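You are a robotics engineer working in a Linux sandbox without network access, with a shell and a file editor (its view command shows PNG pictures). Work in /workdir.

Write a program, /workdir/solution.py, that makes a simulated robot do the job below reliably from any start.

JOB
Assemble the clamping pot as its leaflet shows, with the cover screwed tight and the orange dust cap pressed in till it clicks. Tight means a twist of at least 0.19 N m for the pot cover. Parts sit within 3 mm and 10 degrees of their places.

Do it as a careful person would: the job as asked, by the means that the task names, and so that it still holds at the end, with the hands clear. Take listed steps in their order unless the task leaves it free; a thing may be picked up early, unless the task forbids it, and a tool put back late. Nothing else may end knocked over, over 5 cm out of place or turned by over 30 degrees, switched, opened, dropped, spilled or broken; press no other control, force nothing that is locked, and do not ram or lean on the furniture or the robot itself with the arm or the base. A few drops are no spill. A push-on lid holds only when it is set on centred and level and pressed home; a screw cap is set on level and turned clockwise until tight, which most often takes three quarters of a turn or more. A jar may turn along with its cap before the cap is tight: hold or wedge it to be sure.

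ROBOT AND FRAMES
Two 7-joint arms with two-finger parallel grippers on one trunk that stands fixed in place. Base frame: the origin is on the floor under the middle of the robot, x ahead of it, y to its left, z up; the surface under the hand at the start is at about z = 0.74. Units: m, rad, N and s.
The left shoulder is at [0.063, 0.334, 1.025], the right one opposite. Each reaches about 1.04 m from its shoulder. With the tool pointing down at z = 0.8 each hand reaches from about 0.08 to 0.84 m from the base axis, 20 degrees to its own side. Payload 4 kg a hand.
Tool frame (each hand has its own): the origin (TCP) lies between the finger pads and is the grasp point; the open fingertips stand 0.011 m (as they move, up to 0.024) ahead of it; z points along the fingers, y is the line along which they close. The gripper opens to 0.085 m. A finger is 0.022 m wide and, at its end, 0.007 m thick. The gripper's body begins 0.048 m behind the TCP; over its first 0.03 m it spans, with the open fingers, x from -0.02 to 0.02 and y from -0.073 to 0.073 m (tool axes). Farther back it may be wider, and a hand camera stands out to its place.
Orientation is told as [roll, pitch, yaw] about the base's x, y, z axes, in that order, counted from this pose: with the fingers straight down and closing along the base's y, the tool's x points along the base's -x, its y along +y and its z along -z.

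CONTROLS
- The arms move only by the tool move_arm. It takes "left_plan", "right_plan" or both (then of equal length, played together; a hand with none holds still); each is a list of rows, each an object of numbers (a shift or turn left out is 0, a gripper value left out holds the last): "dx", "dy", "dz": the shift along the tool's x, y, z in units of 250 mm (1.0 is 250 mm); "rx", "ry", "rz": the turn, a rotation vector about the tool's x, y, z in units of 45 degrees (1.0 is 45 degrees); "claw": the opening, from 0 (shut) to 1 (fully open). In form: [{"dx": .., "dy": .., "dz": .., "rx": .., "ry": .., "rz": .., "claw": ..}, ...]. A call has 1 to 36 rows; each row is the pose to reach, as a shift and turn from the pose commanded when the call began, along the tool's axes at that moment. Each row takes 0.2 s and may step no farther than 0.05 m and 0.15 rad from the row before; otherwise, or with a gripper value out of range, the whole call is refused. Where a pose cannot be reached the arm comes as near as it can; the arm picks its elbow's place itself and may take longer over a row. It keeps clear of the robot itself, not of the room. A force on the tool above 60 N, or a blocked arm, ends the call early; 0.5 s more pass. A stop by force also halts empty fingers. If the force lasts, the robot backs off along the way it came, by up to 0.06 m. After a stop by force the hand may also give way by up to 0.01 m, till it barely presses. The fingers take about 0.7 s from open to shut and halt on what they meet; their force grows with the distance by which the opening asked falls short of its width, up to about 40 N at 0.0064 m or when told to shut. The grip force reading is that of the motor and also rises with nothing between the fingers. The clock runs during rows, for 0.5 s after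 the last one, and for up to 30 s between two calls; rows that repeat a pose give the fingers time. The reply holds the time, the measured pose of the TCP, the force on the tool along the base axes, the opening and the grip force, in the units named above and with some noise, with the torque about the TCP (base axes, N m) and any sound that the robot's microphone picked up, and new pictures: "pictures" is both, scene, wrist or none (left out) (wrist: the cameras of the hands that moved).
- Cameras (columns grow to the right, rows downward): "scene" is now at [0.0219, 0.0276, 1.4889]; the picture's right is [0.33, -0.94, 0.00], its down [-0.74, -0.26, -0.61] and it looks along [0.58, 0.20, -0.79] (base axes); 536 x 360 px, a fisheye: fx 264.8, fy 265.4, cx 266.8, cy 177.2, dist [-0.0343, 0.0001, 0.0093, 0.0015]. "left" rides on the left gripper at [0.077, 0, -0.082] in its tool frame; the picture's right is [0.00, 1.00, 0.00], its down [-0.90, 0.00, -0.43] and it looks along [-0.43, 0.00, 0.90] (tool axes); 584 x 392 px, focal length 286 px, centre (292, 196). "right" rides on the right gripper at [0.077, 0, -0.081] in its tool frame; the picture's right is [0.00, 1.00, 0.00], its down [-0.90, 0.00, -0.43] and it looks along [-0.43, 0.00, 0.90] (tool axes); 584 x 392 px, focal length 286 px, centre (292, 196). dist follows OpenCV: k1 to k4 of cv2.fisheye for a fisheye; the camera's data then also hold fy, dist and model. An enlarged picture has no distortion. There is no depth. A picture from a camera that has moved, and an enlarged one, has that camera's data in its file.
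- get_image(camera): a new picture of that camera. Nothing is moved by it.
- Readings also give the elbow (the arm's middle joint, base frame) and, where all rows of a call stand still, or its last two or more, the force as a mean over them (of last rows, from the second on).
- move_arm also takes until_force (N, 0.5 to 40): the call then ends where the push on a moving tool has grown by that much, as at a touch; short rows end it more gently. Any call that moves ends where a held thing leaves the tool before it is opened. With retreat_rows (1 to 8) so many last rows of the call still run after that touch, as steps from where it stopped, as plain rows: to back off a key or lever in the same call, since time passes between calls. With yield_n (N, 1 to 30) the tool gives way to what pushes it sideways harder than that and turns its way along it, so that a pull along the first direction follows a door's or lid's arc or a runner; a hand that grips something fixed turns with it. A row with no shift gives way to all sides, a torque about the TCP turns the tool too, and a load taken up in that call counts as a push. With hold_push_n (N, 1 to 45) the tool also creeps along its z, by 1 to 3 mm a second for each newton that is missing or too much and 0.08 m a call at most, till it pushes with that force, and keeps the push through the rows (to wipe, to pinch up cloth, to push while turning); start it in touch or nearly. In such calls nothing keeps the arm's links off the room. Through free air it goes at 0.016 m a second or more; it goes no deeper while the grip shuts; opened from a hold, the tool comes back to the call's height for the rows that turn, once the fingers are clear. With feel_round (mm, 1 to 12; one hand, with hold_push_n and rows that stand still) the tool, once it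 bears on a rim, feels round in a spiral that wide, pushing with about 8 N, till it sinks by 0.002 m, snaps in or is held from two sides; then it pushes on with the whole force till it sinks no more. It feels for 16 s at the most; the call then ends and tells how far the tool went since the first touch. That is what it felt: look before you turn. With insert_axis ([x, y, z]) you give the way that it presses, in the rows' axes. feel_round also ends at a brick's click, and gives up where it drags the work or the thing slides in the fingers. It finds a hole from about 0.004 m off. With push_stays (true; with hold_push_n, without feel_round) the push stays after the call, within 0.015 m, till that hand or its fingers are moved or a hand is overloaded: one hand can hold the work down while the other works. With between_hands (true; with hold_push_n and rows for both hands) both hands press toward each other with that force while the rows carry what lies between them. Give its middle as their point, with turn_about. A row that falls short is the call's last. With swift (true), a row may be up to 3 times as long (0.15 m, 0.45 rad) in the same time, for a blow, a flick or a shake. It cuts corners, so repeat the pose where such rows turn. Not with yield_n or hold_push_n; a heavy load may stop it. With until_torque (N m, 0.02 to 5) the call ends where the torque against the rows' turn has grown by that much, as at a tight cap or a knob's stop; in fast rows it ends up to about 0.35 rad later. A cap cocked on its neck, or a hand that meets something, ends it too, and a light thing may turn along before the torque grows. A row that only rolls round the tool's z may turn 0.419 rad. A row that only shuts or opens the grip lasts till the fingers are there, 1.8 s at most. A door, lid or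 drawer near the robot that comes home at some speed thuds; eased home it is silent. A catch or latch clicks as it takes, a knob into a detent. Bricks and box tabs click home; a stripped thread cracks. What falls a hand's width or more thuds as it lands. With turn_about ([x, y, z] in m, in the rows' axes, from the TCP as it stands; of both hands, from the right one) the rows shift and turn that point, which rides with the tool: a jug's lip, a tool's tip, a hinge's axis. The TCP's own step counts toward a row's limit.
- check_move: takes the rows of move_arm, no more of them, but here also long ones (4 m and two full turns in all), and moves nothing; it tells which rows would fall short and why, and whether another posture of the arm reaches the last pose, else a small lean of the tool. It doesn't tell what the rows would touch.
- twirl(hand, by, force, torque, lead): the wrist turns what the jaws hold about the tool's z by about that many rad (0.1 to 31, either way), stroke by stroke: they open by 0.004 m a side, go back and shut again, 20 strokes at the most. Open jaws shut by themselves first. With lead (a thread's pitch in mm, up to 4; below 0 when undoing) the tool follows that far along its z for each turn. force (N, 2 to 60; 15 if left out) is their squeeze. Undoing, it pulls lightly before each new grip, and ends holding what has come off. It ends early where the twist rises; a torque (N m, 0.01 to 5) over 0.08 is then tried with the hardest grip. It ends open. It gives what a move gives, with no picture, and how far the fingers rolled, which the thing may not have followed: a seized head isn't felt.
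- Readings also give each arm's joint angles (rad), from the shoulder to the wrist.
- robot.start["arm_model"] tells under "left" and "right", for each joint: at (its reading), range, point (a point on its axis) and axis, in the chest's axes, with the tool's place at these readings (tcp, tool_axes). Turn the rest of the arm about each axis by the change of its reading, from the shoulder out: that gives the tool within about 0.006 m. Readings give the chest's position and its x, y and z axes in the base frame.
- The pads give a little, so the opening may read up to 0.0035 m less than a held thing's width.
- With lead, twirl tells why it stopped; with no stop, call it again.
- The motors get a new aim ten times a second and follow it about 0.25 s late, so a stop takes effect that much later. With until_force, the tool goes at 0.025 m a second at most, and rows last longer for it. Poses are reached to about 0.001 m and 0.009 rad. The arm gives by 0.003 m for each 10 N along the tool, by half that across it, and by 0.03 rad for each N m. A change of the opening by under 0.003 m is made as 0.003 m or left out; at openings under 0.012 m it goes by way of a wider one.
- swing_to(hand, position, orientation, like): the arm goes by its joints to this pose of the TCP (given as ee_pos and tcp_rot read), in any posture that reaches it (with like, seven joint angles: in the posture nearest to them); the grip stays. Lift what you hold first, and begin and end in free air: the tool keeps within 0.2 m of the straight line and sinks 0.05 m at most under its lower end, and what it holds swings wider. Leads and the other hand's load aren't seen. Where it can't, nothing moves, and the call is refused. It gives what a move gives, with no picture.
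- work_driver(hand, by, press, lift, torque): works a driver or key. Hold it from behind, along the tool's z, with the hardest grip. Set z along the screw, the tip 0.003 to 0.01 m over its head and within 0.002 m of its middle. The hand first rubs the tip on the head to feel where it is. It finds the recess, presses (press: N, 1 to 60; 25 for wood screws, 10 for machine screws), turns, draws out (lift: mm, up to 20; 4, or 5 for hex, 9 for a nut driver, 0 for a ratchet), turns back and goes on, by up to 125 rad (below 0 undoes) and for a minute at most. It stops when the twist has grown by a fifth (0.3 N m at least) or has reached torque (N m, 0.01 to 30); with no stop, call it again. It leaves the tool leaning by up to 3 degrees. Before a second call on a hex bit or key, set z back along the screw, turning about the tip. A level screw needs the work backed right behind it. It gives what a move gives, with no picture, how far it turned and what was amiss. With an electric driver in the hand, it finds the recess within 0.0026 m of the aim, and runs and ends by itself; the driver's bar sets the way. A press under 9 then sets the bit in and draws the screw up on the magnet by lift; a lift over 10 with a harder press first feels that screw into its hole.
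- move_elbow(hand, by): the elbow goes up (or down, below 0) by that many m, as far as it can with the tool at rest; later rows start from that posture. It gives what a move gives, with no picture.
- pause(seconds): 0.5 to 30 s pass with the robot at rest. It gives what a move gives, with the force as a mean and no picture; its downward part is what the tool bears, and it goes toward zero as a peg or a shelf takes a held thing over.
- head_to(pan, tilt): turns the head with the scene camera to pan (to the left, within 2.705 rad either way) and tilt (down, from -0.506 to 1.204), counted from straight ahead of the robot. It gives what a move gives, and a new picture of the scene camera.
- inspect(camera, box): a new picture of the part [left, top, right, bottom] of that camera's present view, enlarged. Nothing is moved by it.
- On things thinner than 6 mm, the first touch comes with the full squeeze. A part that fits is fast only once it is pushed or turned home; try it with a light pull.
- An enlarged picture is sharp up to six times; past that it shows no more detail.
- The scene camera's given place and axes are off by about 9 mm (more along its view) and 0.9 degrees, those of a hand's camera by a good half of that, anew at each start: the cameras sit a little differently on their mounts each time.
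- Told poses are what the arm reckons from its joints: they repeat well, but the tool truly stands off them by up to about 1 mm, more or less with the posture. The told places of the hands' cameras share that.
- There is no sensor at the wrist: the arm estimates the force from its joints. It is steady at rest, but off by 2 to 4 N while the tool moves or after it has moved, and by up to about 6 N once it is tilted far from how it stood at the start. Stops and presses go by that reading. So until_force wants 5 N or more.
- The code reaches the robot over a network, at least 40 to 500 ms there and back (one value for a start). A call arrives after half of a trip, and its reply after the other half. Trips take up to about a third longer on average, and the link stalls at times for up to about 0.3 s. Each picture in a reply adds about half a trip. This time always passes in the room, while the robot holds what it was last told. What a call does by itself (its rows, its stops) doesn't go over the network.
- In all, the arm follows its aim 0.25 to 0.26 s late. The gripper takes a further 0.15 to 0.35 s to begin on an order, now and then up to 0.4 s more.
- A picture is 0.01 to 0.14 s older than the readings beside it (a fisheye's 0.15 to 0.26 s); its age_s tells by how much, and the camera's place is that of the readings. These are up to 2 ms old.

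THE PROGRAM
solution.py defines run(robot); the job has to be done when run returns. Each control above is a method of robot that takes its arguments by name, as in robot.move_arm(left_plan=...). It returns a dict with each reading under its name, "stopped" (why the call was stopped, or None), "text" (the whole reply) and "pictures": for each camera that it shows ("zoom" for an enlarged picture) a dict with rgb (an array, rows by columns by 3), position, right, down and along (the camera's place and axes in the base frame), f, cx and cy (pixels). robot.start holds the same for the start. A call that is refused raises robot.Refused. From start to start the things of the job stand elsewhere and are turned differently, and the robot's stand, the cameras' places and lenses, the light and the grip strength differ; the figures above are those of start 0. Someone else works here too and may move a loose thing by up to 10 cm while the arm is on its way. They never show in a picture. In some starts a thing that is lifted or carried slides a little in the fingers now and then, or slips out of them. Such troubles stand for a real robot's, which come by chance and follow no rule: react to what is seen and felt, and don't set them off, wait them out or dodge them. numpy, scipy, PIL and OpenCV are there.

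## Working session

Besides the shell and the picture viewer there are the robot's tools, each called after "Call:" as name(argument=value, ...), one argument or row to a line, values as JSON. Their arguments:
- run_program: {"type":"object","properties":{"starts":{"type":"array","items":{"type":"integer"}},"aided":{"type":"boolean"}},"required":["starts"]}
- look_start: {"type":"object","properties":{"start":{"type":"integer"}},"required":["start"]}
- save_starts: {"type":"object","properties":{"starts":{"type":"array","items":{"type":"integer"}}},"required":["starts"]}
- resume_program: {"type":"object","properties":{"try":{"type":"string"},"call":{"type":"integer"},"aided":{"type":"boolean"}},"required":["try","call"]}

Start 0 reads:
clock: 0.0
left_ee_pos: [0.472, 0.4125, 1.0831]
left_tcp_rot: [0.0, -0.002, 0.002]
left_ft_force: [0.0, 0.0, 0.0]
left_ft_torque: [0.0, 0.0, 0.0]
left_width: 0.0853
left_grip_force: 0.0
left_joint angles: [0.585, 0.401, 1.182, 1.463, -0.372, 1.522, -2.555]
left_elbow: [0.2069, 0.2441, 1.41]
right_ee_pos: [0.4531, -0.0766, 1.0462]
right_tcp_rot: [0.0, 0.0, 0.0]
right_ft_force: [0.0, 0.0, 0.0]
right_ft_torque: [0.0, 0.0, 0.0]
right_width: 0.0853
right_grip_force: 0.0
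right_joint angles: [0.349, 0.412, -0.34, 1.363, 0.136, 1.389, 2.454]
right_elbow: [0.2178, -0.278, 1.4109]
chest position: [-0.0001, -0.0, 1.0248]
chest axes: [[1.0, 0.0, 0.0], [0.0, 1.0, 0.0], [0.0, 0.0, 1.0]]
head pan, tilt: [0.34, 0.911]
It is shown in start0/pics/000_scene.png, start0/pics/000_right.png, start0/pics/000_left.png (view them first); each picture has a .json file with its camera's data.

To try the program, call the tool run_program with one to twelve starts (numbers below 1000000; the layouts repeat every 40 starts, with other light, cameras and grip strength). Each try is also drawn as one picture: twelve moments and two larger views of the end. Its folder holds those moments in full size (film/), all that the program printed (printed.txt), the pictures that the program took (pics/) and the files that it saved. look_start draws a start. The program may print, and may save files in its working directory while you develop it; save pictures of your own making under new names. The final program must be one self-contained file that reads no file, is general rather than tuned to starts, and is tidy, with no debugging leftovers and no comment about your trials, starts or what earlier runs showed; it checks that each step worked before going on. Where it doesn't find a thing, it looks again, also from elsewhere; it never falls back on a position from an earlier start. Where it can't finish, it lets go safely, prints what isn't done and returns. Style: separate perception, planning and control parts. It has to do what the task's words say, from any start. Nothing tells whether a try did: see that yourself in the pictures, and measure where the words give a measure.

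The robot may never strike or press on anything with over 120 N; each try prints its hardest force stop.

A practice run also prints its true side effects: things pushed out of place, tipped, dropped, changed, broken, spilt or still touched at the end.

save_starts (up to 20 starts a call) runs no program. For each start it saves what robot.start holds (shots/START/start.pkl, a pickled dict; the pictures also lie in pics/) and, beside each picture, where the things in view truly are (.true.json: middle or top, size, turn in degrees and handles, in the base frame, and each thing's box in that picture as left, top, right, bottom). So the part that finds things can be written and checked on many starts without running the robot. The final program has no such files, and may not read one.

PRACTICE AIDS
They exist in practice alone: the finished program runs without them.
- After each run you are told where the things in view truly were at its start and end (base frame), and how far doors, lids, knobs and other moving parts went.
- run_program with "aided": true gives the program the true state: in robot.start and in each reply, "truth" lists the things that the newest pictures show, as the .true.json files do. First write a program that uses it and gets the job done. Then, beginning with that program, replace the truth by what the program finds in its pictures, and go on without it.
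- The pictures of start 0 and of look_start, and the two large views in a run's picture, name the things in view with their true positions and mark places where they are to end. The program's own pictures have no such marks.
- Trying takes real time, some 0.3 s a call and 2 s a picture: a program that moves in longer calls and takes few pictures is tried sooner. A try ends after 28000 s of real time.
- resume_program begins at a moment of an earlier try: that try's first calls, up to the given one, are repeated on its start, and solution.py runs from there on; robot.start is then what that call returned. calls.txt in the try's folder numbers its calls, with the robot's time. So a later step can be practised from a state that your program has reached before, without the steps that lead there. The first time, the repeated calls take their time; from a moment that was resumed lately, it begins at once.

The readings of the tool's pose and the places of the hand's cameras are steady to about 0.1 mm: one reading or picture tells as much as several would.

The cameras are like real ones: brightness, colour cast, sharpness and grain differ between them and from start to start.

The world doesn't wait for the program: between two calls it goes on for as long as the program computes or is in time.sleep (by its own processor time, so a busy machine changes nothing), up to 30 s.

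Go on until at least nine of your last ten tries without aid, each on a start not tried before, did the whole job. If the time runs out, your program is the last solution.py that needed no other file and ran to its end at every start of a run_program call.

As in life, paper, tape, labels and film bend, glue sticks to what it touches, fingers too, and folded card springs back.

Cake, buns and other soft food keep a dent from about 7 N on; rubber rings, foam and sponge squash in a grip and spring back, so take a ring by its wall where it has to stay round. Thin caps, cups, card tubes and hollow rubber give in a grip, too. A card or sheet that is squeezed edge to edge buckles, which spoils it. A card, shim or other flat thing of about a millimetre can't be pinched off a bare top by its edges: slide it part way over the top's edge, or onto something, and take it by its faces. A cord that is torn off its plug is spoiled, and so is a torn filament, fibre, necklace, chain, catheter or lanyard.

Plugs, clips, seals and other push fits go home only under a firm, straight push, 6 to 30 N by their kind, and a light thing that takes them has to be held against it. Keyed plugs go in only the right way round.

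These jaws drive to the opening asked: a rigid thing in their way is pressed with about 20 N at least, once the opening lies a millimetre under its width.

```bash
cd /workdir; ls -laR . | head -50; cat start0/pics/*.json; nproc; free -g; python3 -c "import cv2, scipy, numpy, sys; print(cv2.__version__, scipy.__version__, numpy.__version__, sys.version)"; pip list 2>/dev/null
```

```text
.:
total 16
drwxr-xr-x  4 agent agent 4096 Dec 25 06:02 .
drwxr-xr-x 22 root  root  4096 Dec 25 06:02 ..
drwxr-xr-x  2 agent agent 4096 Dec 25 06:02 pics
drwxr-xr-x  3 agent agent 4096 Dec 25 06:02 start0

./pics:
total 8
drwxr-xr-x 2 agent agent 4096 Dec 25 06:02 .
drwxr-xr-x 4 agent agent 4096 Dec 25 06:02 ..

./start0:
total 12
drwxr-xr-x 3 agent agent 4096 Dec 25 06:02 .
drwxr-xr-x 4 agent agent 4096 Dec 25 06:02 ..
drwxr-xr-x 2 agent agent 4096 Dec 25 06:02 pics

./start0/pics:
total 884
drwxr-xr-x 2 agent agent   4096 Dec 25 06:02 .
drwxr-xr-x 3 agent agent   4096 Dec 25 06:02 ..
-rw-r--r-- 1 agent agent    194 Jan  1  1970 000_left.json
-rw-r--r-- 1 agent agent 330819 Jan  1  1970 000_left.png
-rw-r--r-- 1 agent agent    194 Jan  1  1970 000_right.json
-rw-r--r-- 1 agent agent 276321 Jan  1  1970 000_right.png
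-rw-r--r-- 1 agent agent    273 Jan  1  1970 000_scene.json
-rw-r--r-- 1 agent agent 272815 Jan  1  1970 000_scene.png
{"position": [0.394, 0.4121, 1.1647], "right": [-0.0009, 1.0, 0.0016], "down": [0.9023, 0.0002, 0.4313], "along": [0.4313, 0.0018, -0.9023], "f": 285.8, "cx": 292.0, "cy": 196.0, "age_s": 0.021}{"position": [0.376, -0.077, 1.1276], "right": [0.0003, 1.0, 0.0025], "down": [0.9027, -0.0014, 0.4302], "along": [0.4302, 0.0022, -0.9027], "f": 285.8, "cx": 292.0, "cy": 196.0, "age_s": 0.047}{"position": [0.0219, 0.0276, 1.4889], "right": [0.3338, -0.9427, 0.0], "down": [-0.745, -0.2638, -0.6127], "along": [0.5776, 0.2045, -0.7903], "f": 264.8, "cx": 266.8, "cy": 177.2, "fy": 265.4, "dist": [-0.0343, 0.0001, 0.0093, 0.0015], "model": "fisheye", "age_s": 0.185}2
               total        used        free      shared  buff/cache   available
Mem:               3           0           3           0           0           3
Swap:              0           0           0
4.12.0 1.16.1 2.3.5 3.13.15 (main, Aug  5 2026, 12:25:43) [GCC 15.3.0]
```

View /workdir/start0/pics/000_scene.png

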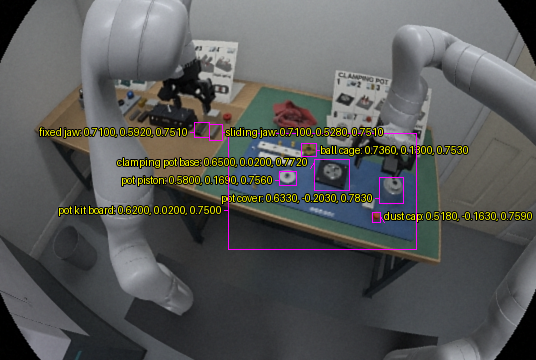

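View /workdir/start0/pics/000_right.png

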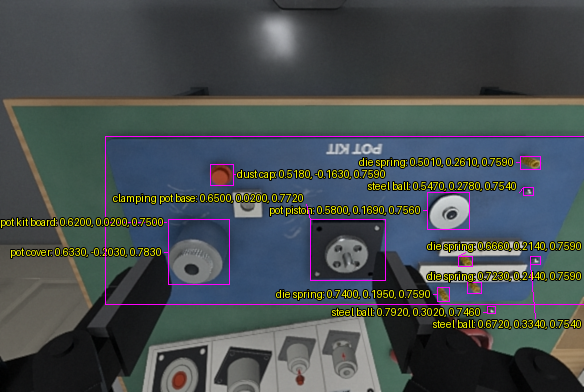

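View /workdir/start0/pics/000_left.png

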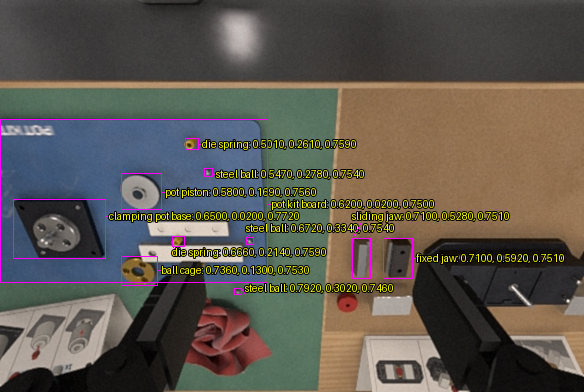

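Call:
save_starts(
  starts=[0,1,2,3,4,5,6,7,8,9,10,11,12,13,14,15,16,17,18,19],
)

```text
shots/0: start.pkl, pics/000_scene.true.json, pics/000_right.true.json, pics/000_left.true.json
shots/1: start.pkl, pics/000_scene.true.json, pics/000_right.true.json, pics/000_left.true.json
shots/2: start.pkl, pics/000_scene.true.json, pics/000_right.true.json, pics/000_left.true.json
shots/3: start.pkl, pics/000_scene.true.json, pics/000_right.true.json, pics/000_left.true.json
shots/4: start.pkl, pics/000_scene.true.json, pics/000_right.true.json, pics/000_left.true.json
shots/5: start.pkl, pics/000_scene.true.json, pics/000_right.true.json, pics/000_left.true.json
shots/6: start.pkl, pics/000_scene.true.json, pics/000_right.true.json, pics/000_left.true.json
shots/7: start.pkl, pics/000_scene.true.json, pics/000_right.true.json, pics/000_left.true.json
shots/8: start.pkl, pics/000_scene.true.json, pics/000_right.true.json, pics/000_left.true.json
shots/9: start.pkl, pics/000_scene.true.json, pics/000_right.true.json, pics/000_left.true.json
shots/10: start.pkl, pics/000_scene.true.json, pics/000_right.true.json, pics/000_left.true.json
shots/11: start.pkl, pics/000_scene.true.json, pics/000_right.true.json, pics/000_left.true.json
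shots/12: start.pkl, pics/000_scene.true.json, pics/000_right.true.json, pics/000_left.true.json
shots/13: start.pkl, pics/000_scene.true.json, pics/000_right.true.json, pics/000_left.true.json
shots/14: start.pkl, pics/000_scene.true.json, pics/000_right.true.json, pics/000_left.true.json
shots/15: start.pkl, pics/000_scene.true.json, pics/000_right.true.json, pics/000_left.true.json
shots/16: start.pkl, pics/000_scene.true.json, pics/000_right.true.json, pics/000_left.true.json
shots/17: start.pkl, pics/000_scene.true.json, pics/000_right.true.json, pics/000_left.true.json
shots/18: start.pkl, pics/000_scene.true.json, pics/000_right.true.json, pics/000_left.true.json
shots/19: start.pkl, pics/000_scene.true.json, pics/000_right.true.json, pics/000_left.true.json
```

Call:
look_start(
  start=1,
)

```text
clock: 0.0
left_ee_pos: [0.4464, 0.1137, 1.0847]
left_tcp_rot: [0.0, -0.002, 0.0]
left_ft_force: [0.0, 0.0, 0.0]
left_ft_torque: [0.0, 0.0, 0.0]
left_width: 0.0852
left_grip_force: 0.1
left_joint angles: [0.213, 0.347, -0.436, 1.346, 0.145, 1.48, 2.503]
left_elbow: [0.198, 0.306, 1.4209]
right_ee_pos: [0.4757, -0.2638, 1.0681]
right_tcp_rot: [0.0, -0.002, 0.0]
right_ft_force: [0.0, 0.0, 0.0]
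right_ft_torque: [0.0, 0.0, 0.0]
right_width: 0.0852
right_grip_force: 0.1
right_joint angles: [-0.618, 0.569, -1.326, 1.449, 0.55, 1.541, 2.459]
right_elbow: [0.234, -0.4661, 1.3829]
chest position: [-0.0, 0.0, 1.0248]
chest axes: [[1.0, 0.0, 0.0], [0.0, 1.0, 0.0], [0.0, 0.0, 1.0]]
head pan, tilt: [-0.48, 0.791]
pictures: runs/002_start1/pics/000_scene.png, runs/002_start1/pics/000_right.png, runs/002_start1/pics/000_left.png
```

```bash
cd /workdir; ls shots/0 shots/0/pics; for c in scene right left; do python3 -c "
import json
d=json.load(open('shots/0/pics/000_$c.true.json'))
print('$c')
for t in (d if isinstance(d,list) else d.items()): print(t)
"; done; python3 -c "
import pickle
d=pickle.load(open('shots/0/start.pkl','rb'))
for k,v in d.items():
    if k=='pictures':
        for c,p in v.items(): print(c,{kk:(vv if kk!='rgb' else vv.shape) for kk,vv in p.items()})
    else: print(k,repr(v))
"
```

```text
shots/0:
pics
start.pkl

shots/0/pics:
000_left.json
000_left.png
000_left.true.json
000_right.json
000_right.png
000_right.true.json
000_scene.json
000_scene.png
000_scene.true.json
scene
('time_s', 0.0)
('things', [{'name': 'die spring', 'centre': [0.501, 0.261, 0.759], 'size': [0.012, 0.012, 0.022], 'yaw': -99.0, 'tilt': 0, 'foot_top_z': [0.748, 0.77]}, {'name': 'die spring', 'centre': [0.666, 0.214, 0.759], 'size': [0.012, 0.012, 0.022], 'yaw': -38.0, 'tilt': 0, 'foot_top_z': [0.748, 0.77]}, {'name': 'die spring', 'centre': [0.74, 0.195, 0.759], 'size': [0.012, 0.012, 0.022], 'yaw': -88.0, 'tilt': 0, 'foot_top_z': [0.748, 0.77]}, {'name': 'die spring', 'centre': [0.723, 0.244, 0.759], 'size': [0.012, 0.012, 0.022], 'yaw': -19.0, 'tilt': 0, 'foot_top_z': [0.748, 0.77]}, {'name': 'pot piston', 'centre': [0.58, 0.169, 0.756], 'size': [0.056, 0.056, 0.017], 'yaw':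 136.0, 'tilt': 0, 'foot_top_z': [0.748, 0.765], 'box': [279, 171, 296, 185]}, {'name': 'ball cage', 'centre': [0.736, 0.13, 0.753], 'size': [0.057, 0.057, 0.011], 'yaw': 54.0, 'tilt': 0, 'foot_top_z': [0.748, 0.759], 'box': [301, 143, 316, 156]}, {'name': 'steel ball', 'centre': [0.672, 0.334, 0.754], 'size': [0.012, 0.012, 0.012], 'yaw': -143.0, 'tilt': 0, 'foot_top_z': [0.748, 0.76]}, {'name': 'steel ball', 'centre': [0.792, 0.302, 0.746], 'size': [0.012, 0.012, 0.012], 'yaw': 29.0, 'tilt': 0, 'foot_top_z': [0.74, 0.752]}, {'name': 'steel ball', 'centre': [0.547, 0.278, 0.754], 'size': [0.012, 0.012, 0.012], 'yaw': 48.0, 'tilt': 67, 'foot_top_z': [0.744, 0.764]}, {'name': 'pot cover', 'centre': [0.633, -0.203, 0.783], 'size': [0.075, 0.075, 0.07], 'yaw': -130.0, 'tilt': 0, 'foot_top_z': [0.748, 0.818], 'box': [379, 177, 403, 203]}, {'name': 'dust cap', 'centre': [0.518, -0.163, 0.759], 'size': [0.03, 0.03, 0.023], 'yaw': 125.0, 'tilt': 0, 'foot_top_z': [0.748, 0.771], 'box': [372, 212, 380, 222]}, {'name': 'pot kit board', 'centre': [0.62, 0.02, 0.75], 'size': [0.676, 0.296, 0.02], 'yaw': -90.0, 'tilt': 0, 'foot_top_z': [0.74, 0.76], 'box': [228, 133, 416, 249]}, {'name': 'clamping pot base', 'centre': [0.65, 0.02, 0.772], 'size': [0.11, 0.11, 0.048], 'yaw': -90.0, 'tilt': 0, 'foot_top_z': [0.748, 0.796], 'box': [314, 159, 349, 190]}, {'name': 'sliding jaw', 'centre': [0.71, 0.528, 0.751], 'size': [0.025, 0.07, 0.022], 'yaw': 92.0, 'tilt': 0, 'foot_top_z': [0.74, 0.762], 'box': [209, 124, 222, 140]}, {'name': 'fixed jaw', 'centre': [0.71, 0.592, 0.751], 'size': [0.036, 0.07, 0.022], 'yaw': 92.0, 'tilt': 0, 'foot_top_z': [0.74, 0.762], 'box': [194, 122, 209, 137]}])
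right
('time_s', 0.0)
('things', [{'name': 'die spring', 'centre': [0.501, 0.261, 0.759], 'size': [0.012, 0.012, 0.022], 'yaw': -99.0, 'tilt': 0, 'foot_top_z': [0.748, 0.77], 'box': [520, 156, 540, 169]}, {'name': 'die spring', 'centre': [0.666, 0.214, 0.759], 'size': [0.012, 0.012, 0.022], 'yaw': -38.0, 'tilt': 0, 'foot_top_z': [0.748, 0.77], 'box': [458, 256, 472, 266]}, {'name': 'die spring', 'centre': [0.74, 0.195, 0.759], 'size': [0.012, 0.012, 0.022], 'yaw': -88.0, 'tilt': 0, 'foot_top_z': [0.748, 0.77], 'box': [437, 287, 449, 301]}, {'name': 'die spring', 'centre': [0.723, 0.244, 0.759], 'size': [0.012, 0.012, 0.022], 'yaw': -19.0, 'tilt': 0, 'foot_top_z': [0.748, 0.77], 'box': [467, 282, 481, 293]}, {'name': 'pot piston', 'centre': [0.58, 0.169, 0.756], 'size': [0.056, 0.056, 0.017], 'yaw': 136.0, 'tilt': 0, 'foot_top_z': [0.748, 0.765], 'box': [427, 192, 469, 229]}, {'name': 'ball cage', 'centre': [0.736, 0.13, 0.753], 'size': [0.057, 0.057, 0.011], 'yaw': 54.0, 'tilt': 0, 'foot_top_z': [0.748, 0.759]}, {'name': 'steel ball', 'centre': [0.672, 0.334, 0.754], 'size': [0.012, 0.012, 0.012], 'yaw': -143.0, 'tilt': 0, 'foot_top_z': [0.748, 0.76], 'box': [530, 256, 540, 264]}, {'name': 'steel ball', 'centre': [0.792, 0.302, 0.746], 'size': [0.012, 0.012, 0.012], 'yaw': 29.0, 'tilt': 0, 'foot_top_z': [0.74, 0.752], 'box': [487, 306, 495, 313]}, {'name': 'steel ball', 'centre': [0.547, 0.278, 0.754], 'size': [0.012, 0.012, 0.012], 'yaw': 48.0, 'tilt': 67, 'foot_top_z': [0.744, 0.764], 'box': [523, 187, 533, 195]}, {'name': 'pot cover', 'centre': [0.633, -0.203, 0.783], 'size': [0.075, 0.075, 0.07], 'yaw': -130.0, 'tilt': 0, 'foot_top_z': [0.748, 0.818], 'box': [168, 219, 229, 284]}, {'name': 'dust cap', 'centre': [0.518, -0.163, 0.759], 'size': [0.03, 0.03, 0.023], 'yaw':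 125.0, 'tilt': 0, 'foot_top_z': [0.748, 0.771], 'box': [210, 164, 233, 185]}, {'name': 'pot kit board', 'centre': [0.62, 0.02, 0.75], 'size': [0.676, 0.296, 0.02], 'yaw': -90.0, 'tilt': 0, 'foot_top_z': [0.74, 0.76], 'box': [105, 136, 584, 304]}, {'name': 'clamping pot base', 'centre': [0.65, 0.02, 0.772], 'size': [0.11, 0.11, 0.048], 'yaw': -90.0, 'tilt': 0, 'foot_top_z': [0.748, 0.796], 'box': [310, 219, 385, 280]}, {'name': 'sliding jaw', 'centre': [0.71, 0.528, 0.751], 'size': [0.025, 0.07, 0.022], 'yaw': 92.0, 'tilt': 0, 'foot_top_z': [0.74, 0.762]}, {'name': 'fixed jaw', 'centre': [0.71, 0.592, 0.751], 'size': [0.036, 0.07, 0.022], 'yaw': 92.0, 'tilt': 0, 'foot_top_z': [0.74, 0.762]}])
left
('time_s', 0.0)
('things', [{'name': 'die spring', 'centre': [0.501, 0.261, 0.759], 'size': [0.012, 0.012, 0.022], 'yaw': -99.0, 'tilt': 0, 'foot_top_z': [0.748, 0.77], 'box': [185, 138, 198, 149]}, {'name': 'die spring', 'centre': [0.666, 0.214, 0.759], 'size': [0.012, 0.012, 0.022], 'yaw': -38.0, 'tilt': 0, 'foot_top_z': [0.748, 0.77], 'box': [172, 236, 184, 246]}, {'name': 'die spring', 'centre': [0.74, 0.195, 0.759], 'size': [0.012, 0.012, 0.022], 'yaw': -88.0, 'tilt': 0, 'foot_top_z': [0.748, 0.77]}, {'name': 'die spring', 'centre': [0.723, 0.244, 0.759], 'size': [0.012, 0.012, 0.022], 'yaw': -19.0, 'tilt': 0, 'foot_top_z': [0.748, 0.77]}, {'name': 'pot piston', 'centre': [0.58, 0.169, 0.756], 'size': [0.056, 0.056, 0.017], 'yaw': 136.0, 'tilt': 0, 'foot_top_z': [0.748, 0.765], 'box': [121, 173, 161, 209]}, {'name': 'ball cage', 'centre': [0.736, 0.13, 0.753], 'size': [0.057, 0.057, 0.011], 'yaw': 54.0, 'tilt': 0, 'foot_top_z': [0.748, 0.759], 'box': [121, 256, 157, 285]}, {'name': 'steel ball', 'centre': [0.672, 0.334, 0.754], 'size': [0.012, 0.012, 0.012], 'yaw': -143.0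, 'tilt': 0, 'foot_top_z': [0.748, 0.76], 'box': [246, 237, 253, 244]}, {'name': 'steel ball', 'centre': [0.792, 0.302, 0.746], 'size': [0.012, 0.012, 0.012], 'yaw': 29.0, 'tilt': 0, 'foot_top_z': [0.74, 0.752], 'box': [234, 288, 241, 294]}, {'name': 'steel ball', 'centre': [0.547, 0.278, 0.754], 'size': [0.012, 0.012, 0.012], 'yaw': 48.0, 'tilt': 67, 'foot_top_z': [0.744, 0.764], 'box': [204, 168, 212, 176]}, {'name': 'pot cover', 'centre': [0.633, -0.203, 0.783], 'size': [0.075, 0.075, 0.07], 'yaw': -130.0, 'tilt': 0, 'foot_top_z': [0.748, 0.818]}, {'name': 'dust cap', 'centre': [0.518, -0.163, 0.759], 'size': [0.03, 0.03, 0.023], 'yaw': 125.0, 'tilt': 0, 'foot_top_z': [0.748, 0.771]}, {'name': 'pot kit board', 'centre': [0.62, 0.02, 0.75], 'size': [0.676, 0.296, 0.02], 'yaw': -90.0, 'tilt': 0, 'foot_top_z': [0.74, 0.76], 'box': [0, 119, 267, 282]}, {'name': 'clamping pot base', 'centre': [0.65, 0.02, 0.772], 'size': [0.11, 0.11, 0.048], 'yaw': -90.0, 'tilt': 0, 'foot_top_z': [0.748, 0.796], 'box': [13, 199, 105, 258]}, {'name': 'sliding jaw', 'centre': [0.71, 0.528, 0.751], 'size': [0.025, 0.07, 0.022], 'yaw': 92.0, 'tilt': 0, 'foot_top_z': [0.74, 0.762], 'box': [352, 238, 370, 278]}, {'name': 'fixed jaw', 'centre': [0.71, 0.592, 0.751], 'size': [0.036, 0.07, 0.022], 'yaw': 92.0, 'tilt': 0, 'foot_top_z': [0.74, 0.762], 'box': [383, 238, 412, 278]}])
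stopped None
text 'clock: 0.0\nleft_ee_pos: [0.472, 0.4125, 1.0831]\nleft_tcp_rot: [0.0, -0.002, 0.002]\nleft_ft_force: [0.0, 0.0, 0.0]\nleft_ft_torque: [0.0, 0.0, 0.0]\nleft_width: 0.0853\nleft_grip_force: 0.0\nleft_joint angles: [0.585, 0.401, 1.182, 1.463, -0.372, 1.522, -2.555]\nleft_elbow: [0.2069, 0.2441, 1.41]\nright_ee_pos: [0.4531, -0.0766, 1.0462]\nright_tcp_rot: [0.0, 0.0, 0.0]\nright_ft_force: [0.0, 0.0, 0.0]\nright_ft_torque: [0.0, 0.0, 0.0]\nright_width: 0.0853\nright_grip_force: 0.0\nright_joint angles: [0.349, 0.412, -0.34, 1.363, 0.136, 1.389, 2.454]\nright_elbow: [0.2178, -0.278, 1.4109]\nchest position: [-0.0001, -0.0, 1.0248]\nchest axes: [[1.0, 0.0, 0.0], [0.0, 1.0, 0.0], [0.0, 0.0, 1.0]]\nhead pan, tilt: [0.34, 0.911]'
clock 0.0
left_ee_pos [0.472, 0.4125, 1.0831]
left_tcp_rot [0.0, -0.002, 0.002]
left_ft_force [0.0, 0.0, 0.0]
left_ft_torque [0.0, 0.0, 0.0]
left_width 0.0853
left_grip_force 0.0
left_joint angles [0.585, 0.401, 1.182, 1.463, -0.372, 1.522, -2.555]
left_elbow [0.2069, 0.2441, 1.41]
right_ee_pos [0.4531, -0.0766, 1.0462]
right_tcp_rot [0.0, 0.0, 0.0]
right_ft_force [0.0, 0.0, 0.0]
right_ft_torque [0.0, 0.0, 0.0]
right_width 0.0853
right_grip_force 0.0
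right_joint angles [0.349, 0.412, -0.34, 1.363, 0.136, 1.389, 2.454]
right_elbow [0.2178, -0.278, 1.4109]
chest position [-0.0001, -0.0, 1.0248]
chest axes [[1.0, 0.0, 0.0], [0.0, 1.0, 0.0], [0.0, 0.0, 1.0]]
head pan, tilt [0.34, 0.911]
scene {'position': array([0.0219, 0.0276, 1.4889]), 'right': array([ 0.3338, -0.9427,  0.    ]), 'down': array([-0.745 , -0.2638, -0.6127]), 'along': array([ 0.5776,  0.2045, -0.7903]), 'f': 264.8, 'cx': 266.8, 'cy': 177.2, 'fy': 265.4, 'dist': array([-0.0343,  0.0001,  0.0093,  0.0015]), 'model': 'fisheye', 'age_s': 0.185, 'rgb': (360, 536, 3)}
right {'position': array([ 0.376 , -0.077 ,  1.1276]), 'right': array([3.0e-04, 1.0e+00, 2.5e-03]), 'down': array([ 0.9027, -0.0014,  0.4302]), 'along': array([ 0.4302,  0.0022, -0.9027]), 'f': 285.8, 'cx': 292.0, 'cy': 196.0, 'age_s': 0.047, 'rgb': (392, 584, 3)}
left {'position': array([0.394 , 0.4121, 1.1647]), 'right': array([-9.0e-04,  1.0e+00,  1.6e-03]), 'down': array([9.023e-01, 2.000e-04, 4.313e-01]), 'along': array([ 0.4313,  0.0018, -0.9023]), 'f': 285.8, 'cx': 292.0, 'cy': 196.0, 'age_s': 0.021, 'rgb': (392, 584, 3)}
arm_model {'left': {'at': [0.58416, 0.40125, 1.18246, 1.46259, -0.37158, 1.52158, -2.55569], 'range': [[-3.05433, 3.05433], [-2.19911, 2.19911], [-3.05433, 3.05433], [0.03491, 2.53073], [-3.05433, 3.05433], [-2.04204, 2.04204], [-3.05433, 3.05433]], 'point': [[0.06, 0.33, -0.1284], [0.063, 0.3345, 0.0], [0.135, 0.2945, 0.1937], [0.2068, 0.2442, 0.385], [0.3833, 0.3545, 0.3728], [0.4715, 0.4129, 0.3677], [0.4719, 0.4127, 0.2003]], 'axis': [[0.0, 0.0, -1.0], [0.5515, 0.8342, 0.0], [0.3258, -0.2154, 0.9206], [-0.5019, 0.7857, 0.3615], [0.8317, 0.5532, -0.0477], [-0.5539, 0.8326, -0.0013], [0.0019, -0.0003, -1.0]], 'slides': [False, False, False, False, False, False, False], 'tcp':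 [0.4722, 0.4127, 0.0582], 'tool_axes': [[-1.0, -0.001, -0.0019], [-0.001, 1.0, -0.0003], [0.0019, -0.0003, -1.0]]}, 'right': {'at': [0.34924, 0.41155, -0.34069, 1.36258, 0.13614, 1.38928, 2.45341], 'range': [[-3.05433, 3.05433], [-2.19911, 2.19911], [-3.05433, 3.05433], [0.03491, 2.53073], [-3.05433, 3.05433], [-2.04204, 2.04204], [-3.05433, 3.05433]], 'point': [[0.06, -0.33, -0.1284], [0.0618, -0.3351, 0.0], [0.1431, -0.3122, 0.1928], [0.2183, -0.2785, 0.3865], [0.3728, -0.1433, 0.3499], [0.4532, -0.077, 0.3309], [0.4532, -0.0767, 0.1634]], 'axis': [[0.0, 0.0, 1.0], [-0.3422, 0.9396, 0.0], [-0.3759, -0.1369, -0.9165], [-0.6103, 0.7808, 0.1337], [-0.7599, -0.6247, 0.1795], [-0.635, 0.7725, 0.0002], [-0.0006, -0.0008, 1.0]], 'slides': [False, False, False, False, False, False, False], 'tcp': [0.4533, -0.0766, 0.0214], 'tool_axes': [[-1.0, 0.0001, -0.0006], [0.0001, 1.0, 0.0008], [0.0006, 0.0008, -1.0]]}}
```

View /workdir/runs/002_start1/pics/000_scene.png

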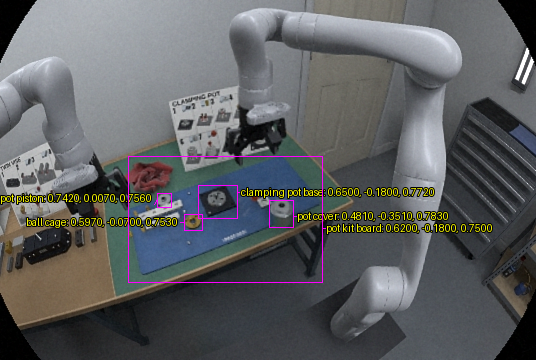

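View /workdir/runs/002_start1/pics/000_left.png

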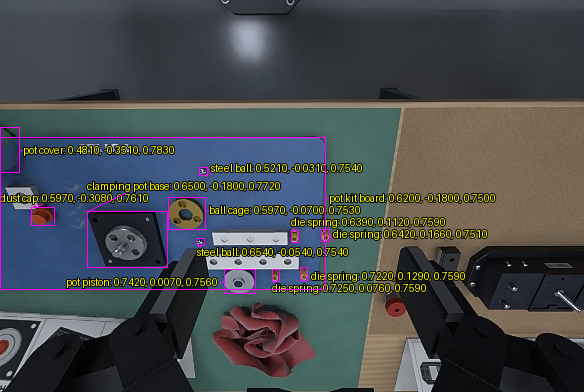

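```bash
cd /workdir; cat > lib_explore.py <<'EOF'
import numpy as np, cv2
from scipy.spatial.transform import Rotation as Rot
R0 = np.diag([-1.,1.,-1.])
def rot_of(rpy): return Rot.from_euler('xyz', rpy).as_matrix() @ R0
def save(name, pic):
    cv2.imwrite(name+'.png', cv2.cvtColor(np.ascontiguousarray(pic['rgb']), cv2.COLOR_RGB2BGR))
class Arm:
    def __init__(s, robot, hand):
        s.r=robot; s.h=hand
        s.p=np.array(robot.start[hand+'_ee_pos']); s.R=rot_of(robot.start[hand+'_tcp_rot'])
    def go(s, p, rpy=None, claw=None, step=0.04, **kw):
        R = s.R if rpy is None else rot_of(rpy)
        p=np.array(p,float)
        d = s.R.T@(p-s.p); rv = Rot.from_matrix(s.R.T@R).as_rotvec()
        n = int(max(1,np.ceil(np.linalg.norm(d)/step), np.ceil(np.linalg.norm(rv)/0.14)))
        rows=[]
        for i in range(1,n+1):
            a=d*i/n/0.25; b=rv*i/n/(np.pi/4)
            row=dict(dx=a[0],dy=a[1],dz=a[2],rx=b[0],ry=b[1],rz=b[2])
            if claw is not None: row['claw']=claw
            rows.append(row)
        rows.append(rows[-1])
        o=s.r.move_arm(**{s.h+'_plan':rows}, **kw)
        s.p=p; s.R=R
        print(s.h, 'goal', p, 'got', o[s.h+'_ee_pos'], o[s.h+'_tcp_rot'], o['stopped'])
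        return o
EOF
cat lib_explore.py > solution.py; cat >> solution.py <<'EOF'
def run(robot):
    R=Arm(robot,'right'); L=Arm(robot,'left')
    R.go([0.45,-0.45,1.05])
    o=robot.head_to(pan=0.0,tilt=0.7)
    save('head',o['pictures']['scene'])
    R.go([0.6,-0.1,0.98],[0,-0.75,0],pictures='wrist')
    o=robot.inspect(camera='right',box=[0,0,584,392]); print(o['pictures']['zoom']['rgb'].shape, {k:v for k,v in o['pictures']['zoom'].items() if k!='rgb'})
    o=robot.inspect(camera='right',box=[146,0,438,196])
    o=robot.inspect(camera='right',box=[146,100,438,296])
    R.go([0.62,0.02,0.9],[0,0,0],pictures='wrist')
    o=robot.inspect(camera='right',box=[192,130,392,264])
    R.go([0.62,-0.17,0.9],[0,0,0],pictures='wrist')
    o=robot.inspect(camera='right',box=[146,100,438,296])
    R.go([0.5,-0.3,1.0],[0,0,0])
    L.go([0.66,0.22,0.88],[0,0,0],pictures='wrist')
    o=robot.inspect(camera='left',box=[146,100,438,296])
    print(o['text'])
EOF
```

```text
(no output)
```

Call:
run_program(
  starts=[0],
  aided=true,
)

```text
start 0: the program ran to its end; ended at 17 s after 13 calls; force stops 0; side effects: none; picture: runs/003_start0/film.png
truly, at the start (base frame, m): die spring middle [0.501, 0.261, 0.759], turned -99.0 degrees; die spring middle [0.666, 0.214, 0.759], turned -38.0 degrees; die spring middle [0.74, 0.195, 0.759], turned -88.0 degrees; die spring middle [0.723, 0.244, 0.759], turned -19.0 degrees; pot piston middle [0.58, 0.169, 0.756], turned 136.0 degrees; ball cage middle [0.736, 0.13, 0.753], turned 54.0 degrees; steel ball middle [0.672, 0.334, 0.754], turned -143.0 degrees; steel ball middle [0.792, 0.302, 0.746], turned 29.0 degrees; steel ball middle [0.547, 0.278, 0.754], turned 48.0 degrees; pot cover middle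 [0.633, -0.203, 0.783], turned -130.0 degrees; dust cap middle [0.518, -0.163, 0.759], turned 125.0 degrees; pot kit board middle [0.62, 0.02, 0.75], turned -90.0 degrees; clamping pot base middle [0.65, 0.02, 0.772], turned -90.0 degrees; sliding jaw middle [0.71, 0.528, 0.751], turned 92.0 degrees; fixed jaw middle [0.71, 0.592, 0.751], turned 92.0 degrees
truly, at the end (base frame, m): die spring middle [0.666, 0.214, 0.759], turned -38.0 degrees; die spring middle [0.74, 0.195, 0.759], turned -88.0 degrees; die spring middle [0.723, 0.244, 0.759], turned -19.0 degrees; pot piston middle [0.58, 0.169, 0.756], turned 136.0 degrees; ball cage middle [0.736, 0.13, 0.753], turned 54.0 degrees; steel ball middle [0.672, 0.334, 0.754], turned -143.0 degrees; steel ball middle [0.792, 0.302, 0.746], turned 29.0 degrees; steel ball middle [0.547, 0.278, 0.754], turned 48.0 degrees; pot cover middle [0.633, -0.203, 0.783], turned -130.0 degrees; dust cap middle [0.518, -0.163, 0.759], turned 125.0 degrees; pot kit board middle [0.62, 0.02, 0.75], turned -90.0 degrees; clamping pot base middle [0.65, 0.02, 0.772], turned -90.0 degrees; towel middle [0.896, 0.245, 0.759], its own corners [[0.879, 0.236, 0.741], [0.837, 0.161, 0.752], [0.946, 0.16, 0.741], [0.981, 0.363, 0.741]], 25% lying open; clamping knob middle [0.797, 0.508, 0.758], turned -90.0 degrees; leaflet middle [0.937, -0.121, 0.873], turned -78.0 degrees
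right goal [ 0.45 -0.45  1.05] got [0.4504, -0.4505, 1.0497] [0.002, -0.002, 0.0] None
right goal [ 0.6  -0.1   0.98] got [0.6004, -0.0996, 0.9802] [0.007, -0.749, -0.002] None
(392, 584, 3) {'position': array([ 0.4882, -0.1005,  0.9873]), 'right': array([-0.0021,  1.    ,  0.0068]), 'down': array([ 0.3689, -0.0055,  0.9294]), 'along': array([ 0.9294,  0.0045, -0.3689]), 'f': 285.8, 'cx': 292.0, 'cy': 196.0, 'age_s': 0.028}
right goal [0.62 0.02 0.9 ] got [0.6199, 0.0209, 0.8994] [0.0, 0.0, -0.002] None
right goal [ 0.62 -0.17  0.9 ] got [0.6205, -0.1703, 0.9] [0.002, -0.002, -0.002] None
right goal [ 0.5 -0.3  1. ] got [0.4995, -0.3001, 0.9997] [0.0, -0.002, -0.002] None
left goal [0.66 0.22 0.88] got [0.6597, 0.2193, 0.8795] [0.0, -0.002, 0.0] None
2.00 times; it has an f, cx and cy of its own
```

```bash
cd /workdir; ls -R runs/003_start0; cat runs/003_start0/calls.txt
```

```text
runs/003_start0:
calls.txt
film
film.png
head.png
pics
printed.txt
solution.py

runs/003_start0/film:
00_0s.png
01_0s.png
02_4s.png
03_4s.png
04_4s.png
05_10s.png
06_10s.png
07_17s.png
08_17s.png
09_17s.png
10_17s.png
11_17s.png

runs/003_start0/pics:
000_left.json
000_left.png
000_right.json
000_right.png
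000_scene.json
000_scene.png
002_scene.json
002_scene.png
003_right.json
003_right.png
004_zoom.json
004_zoom.png
005_zoom.json
005_zoom.png
006_zoom.json
006_zoom.png
007_right.json
007_right.png
009_zoom.json
009_zoom.png
010_right.json
010_right.png
011_zoom.json
011_zoom.png
013_left.json
013_left.png
015_zoom.json
015_zoom.png
1 3.0 s move_arm
2 4.4 s head_to
3 7.5 s move_arm
4 7.6 s inspect
5 7.8 s inspect
6 7.9 s inspect
7 10.2 s move_arm
8 10.4 s inspect
9 12.2 s move_arm
10 12.4 s inspect
11 14.4 s move_arm
12 17.1 s move_arm
13 17.3 s inspect
```

View /workdir/runs/003_start0/film.png

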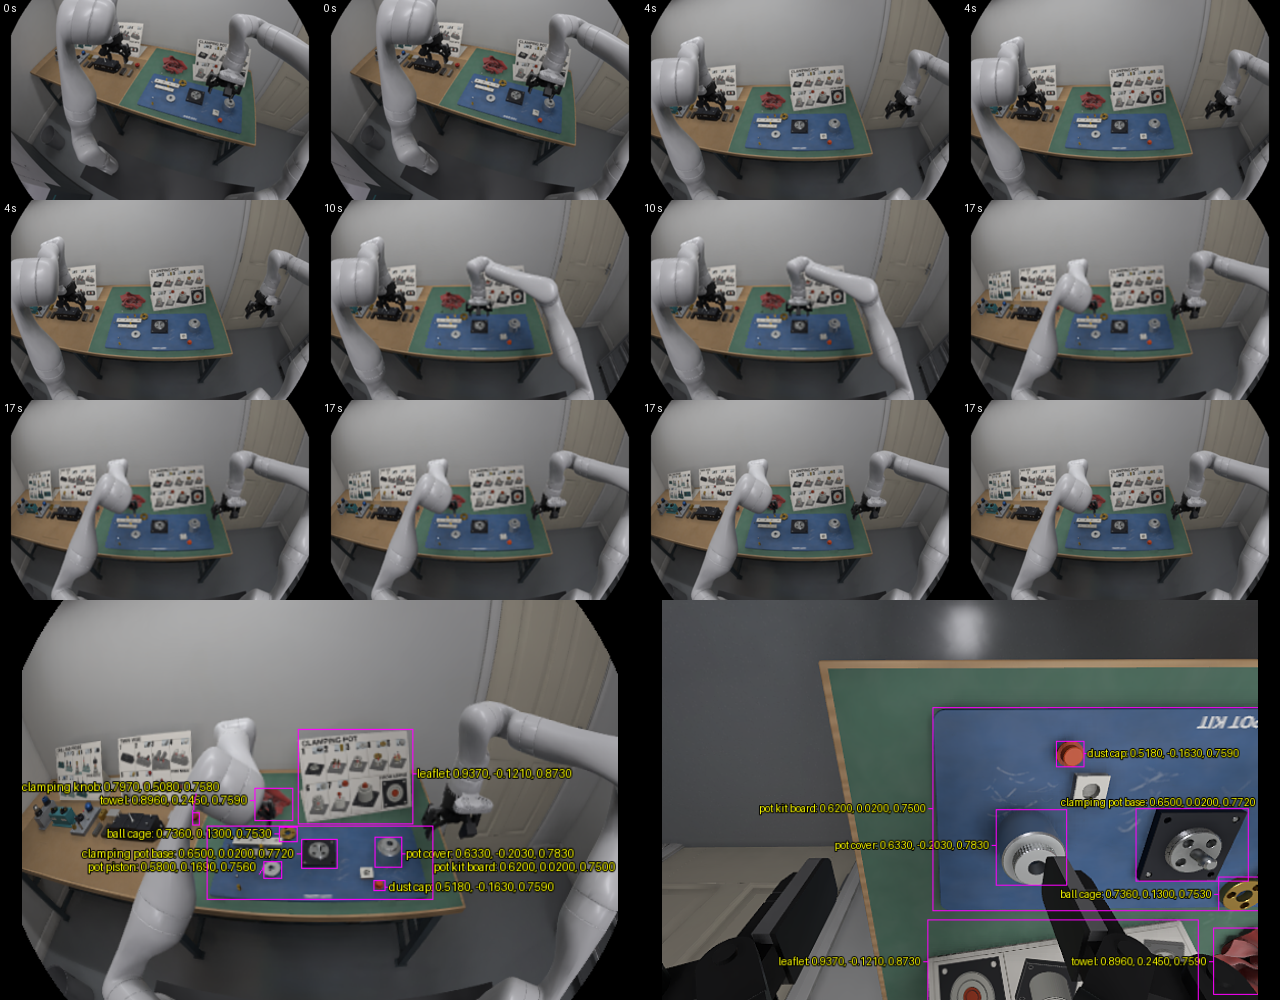

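```bash
cd /workdir; cat > mont.py <<'EOF'
import sys, cv2, numpy as np
# usage: mont.py out cols scale [r]file...
out=sys.argv[1]; cols=int(sys.argv[2]); sc=float(sys.argv[3])
ims=[]
for f in sys.argv[4:]:
    rot=f.startswith('@'); f=f.lstrip('@')
    im=cv2.imread(f)
    if rot: im=cv2.rotate(im,cv2.ROTATE_180)
    im=cv2.resize(im,None,fx=sc,fy=sc,interpolation=cv2.INTER_CUBIC if sc>1 else cv2.INTER_AREA)
    cv2.putText(im,f.split('/')[-1][:-4],(3,12),0,0.45,(0,255,255),1)
    ims.append(im)
h=max(i.shape[0] for i in ims); w=max(i.shape[1] for i in ims)
rows=(len(ims)+cols-1)//cols
M=np.zeros((rows*h,cols*w,3),np.uint8)
for k,i in enumerate(ims):
    M[(k//cols)*h:(k//cols)*h+i.shape[0],(k%cols)*w:(k%cols)*w+i.shape[1]]=i
cv2.imwrite(out,M)
EOF
mkdir -p v; P=runs/003_start0/pics; python3 mont.py v/a.png 2 1.2 @$P/004_zoom.png @$P/006_zoom.png @$P/007_right.png @$P/009_zoom.png;  python3 mont.py v/b.png 2 1.2 @$P/010_right.png @$P/011_zoom.png @$P/013_left.png @$P/015_zoom.png
```

```text
(no output)
```

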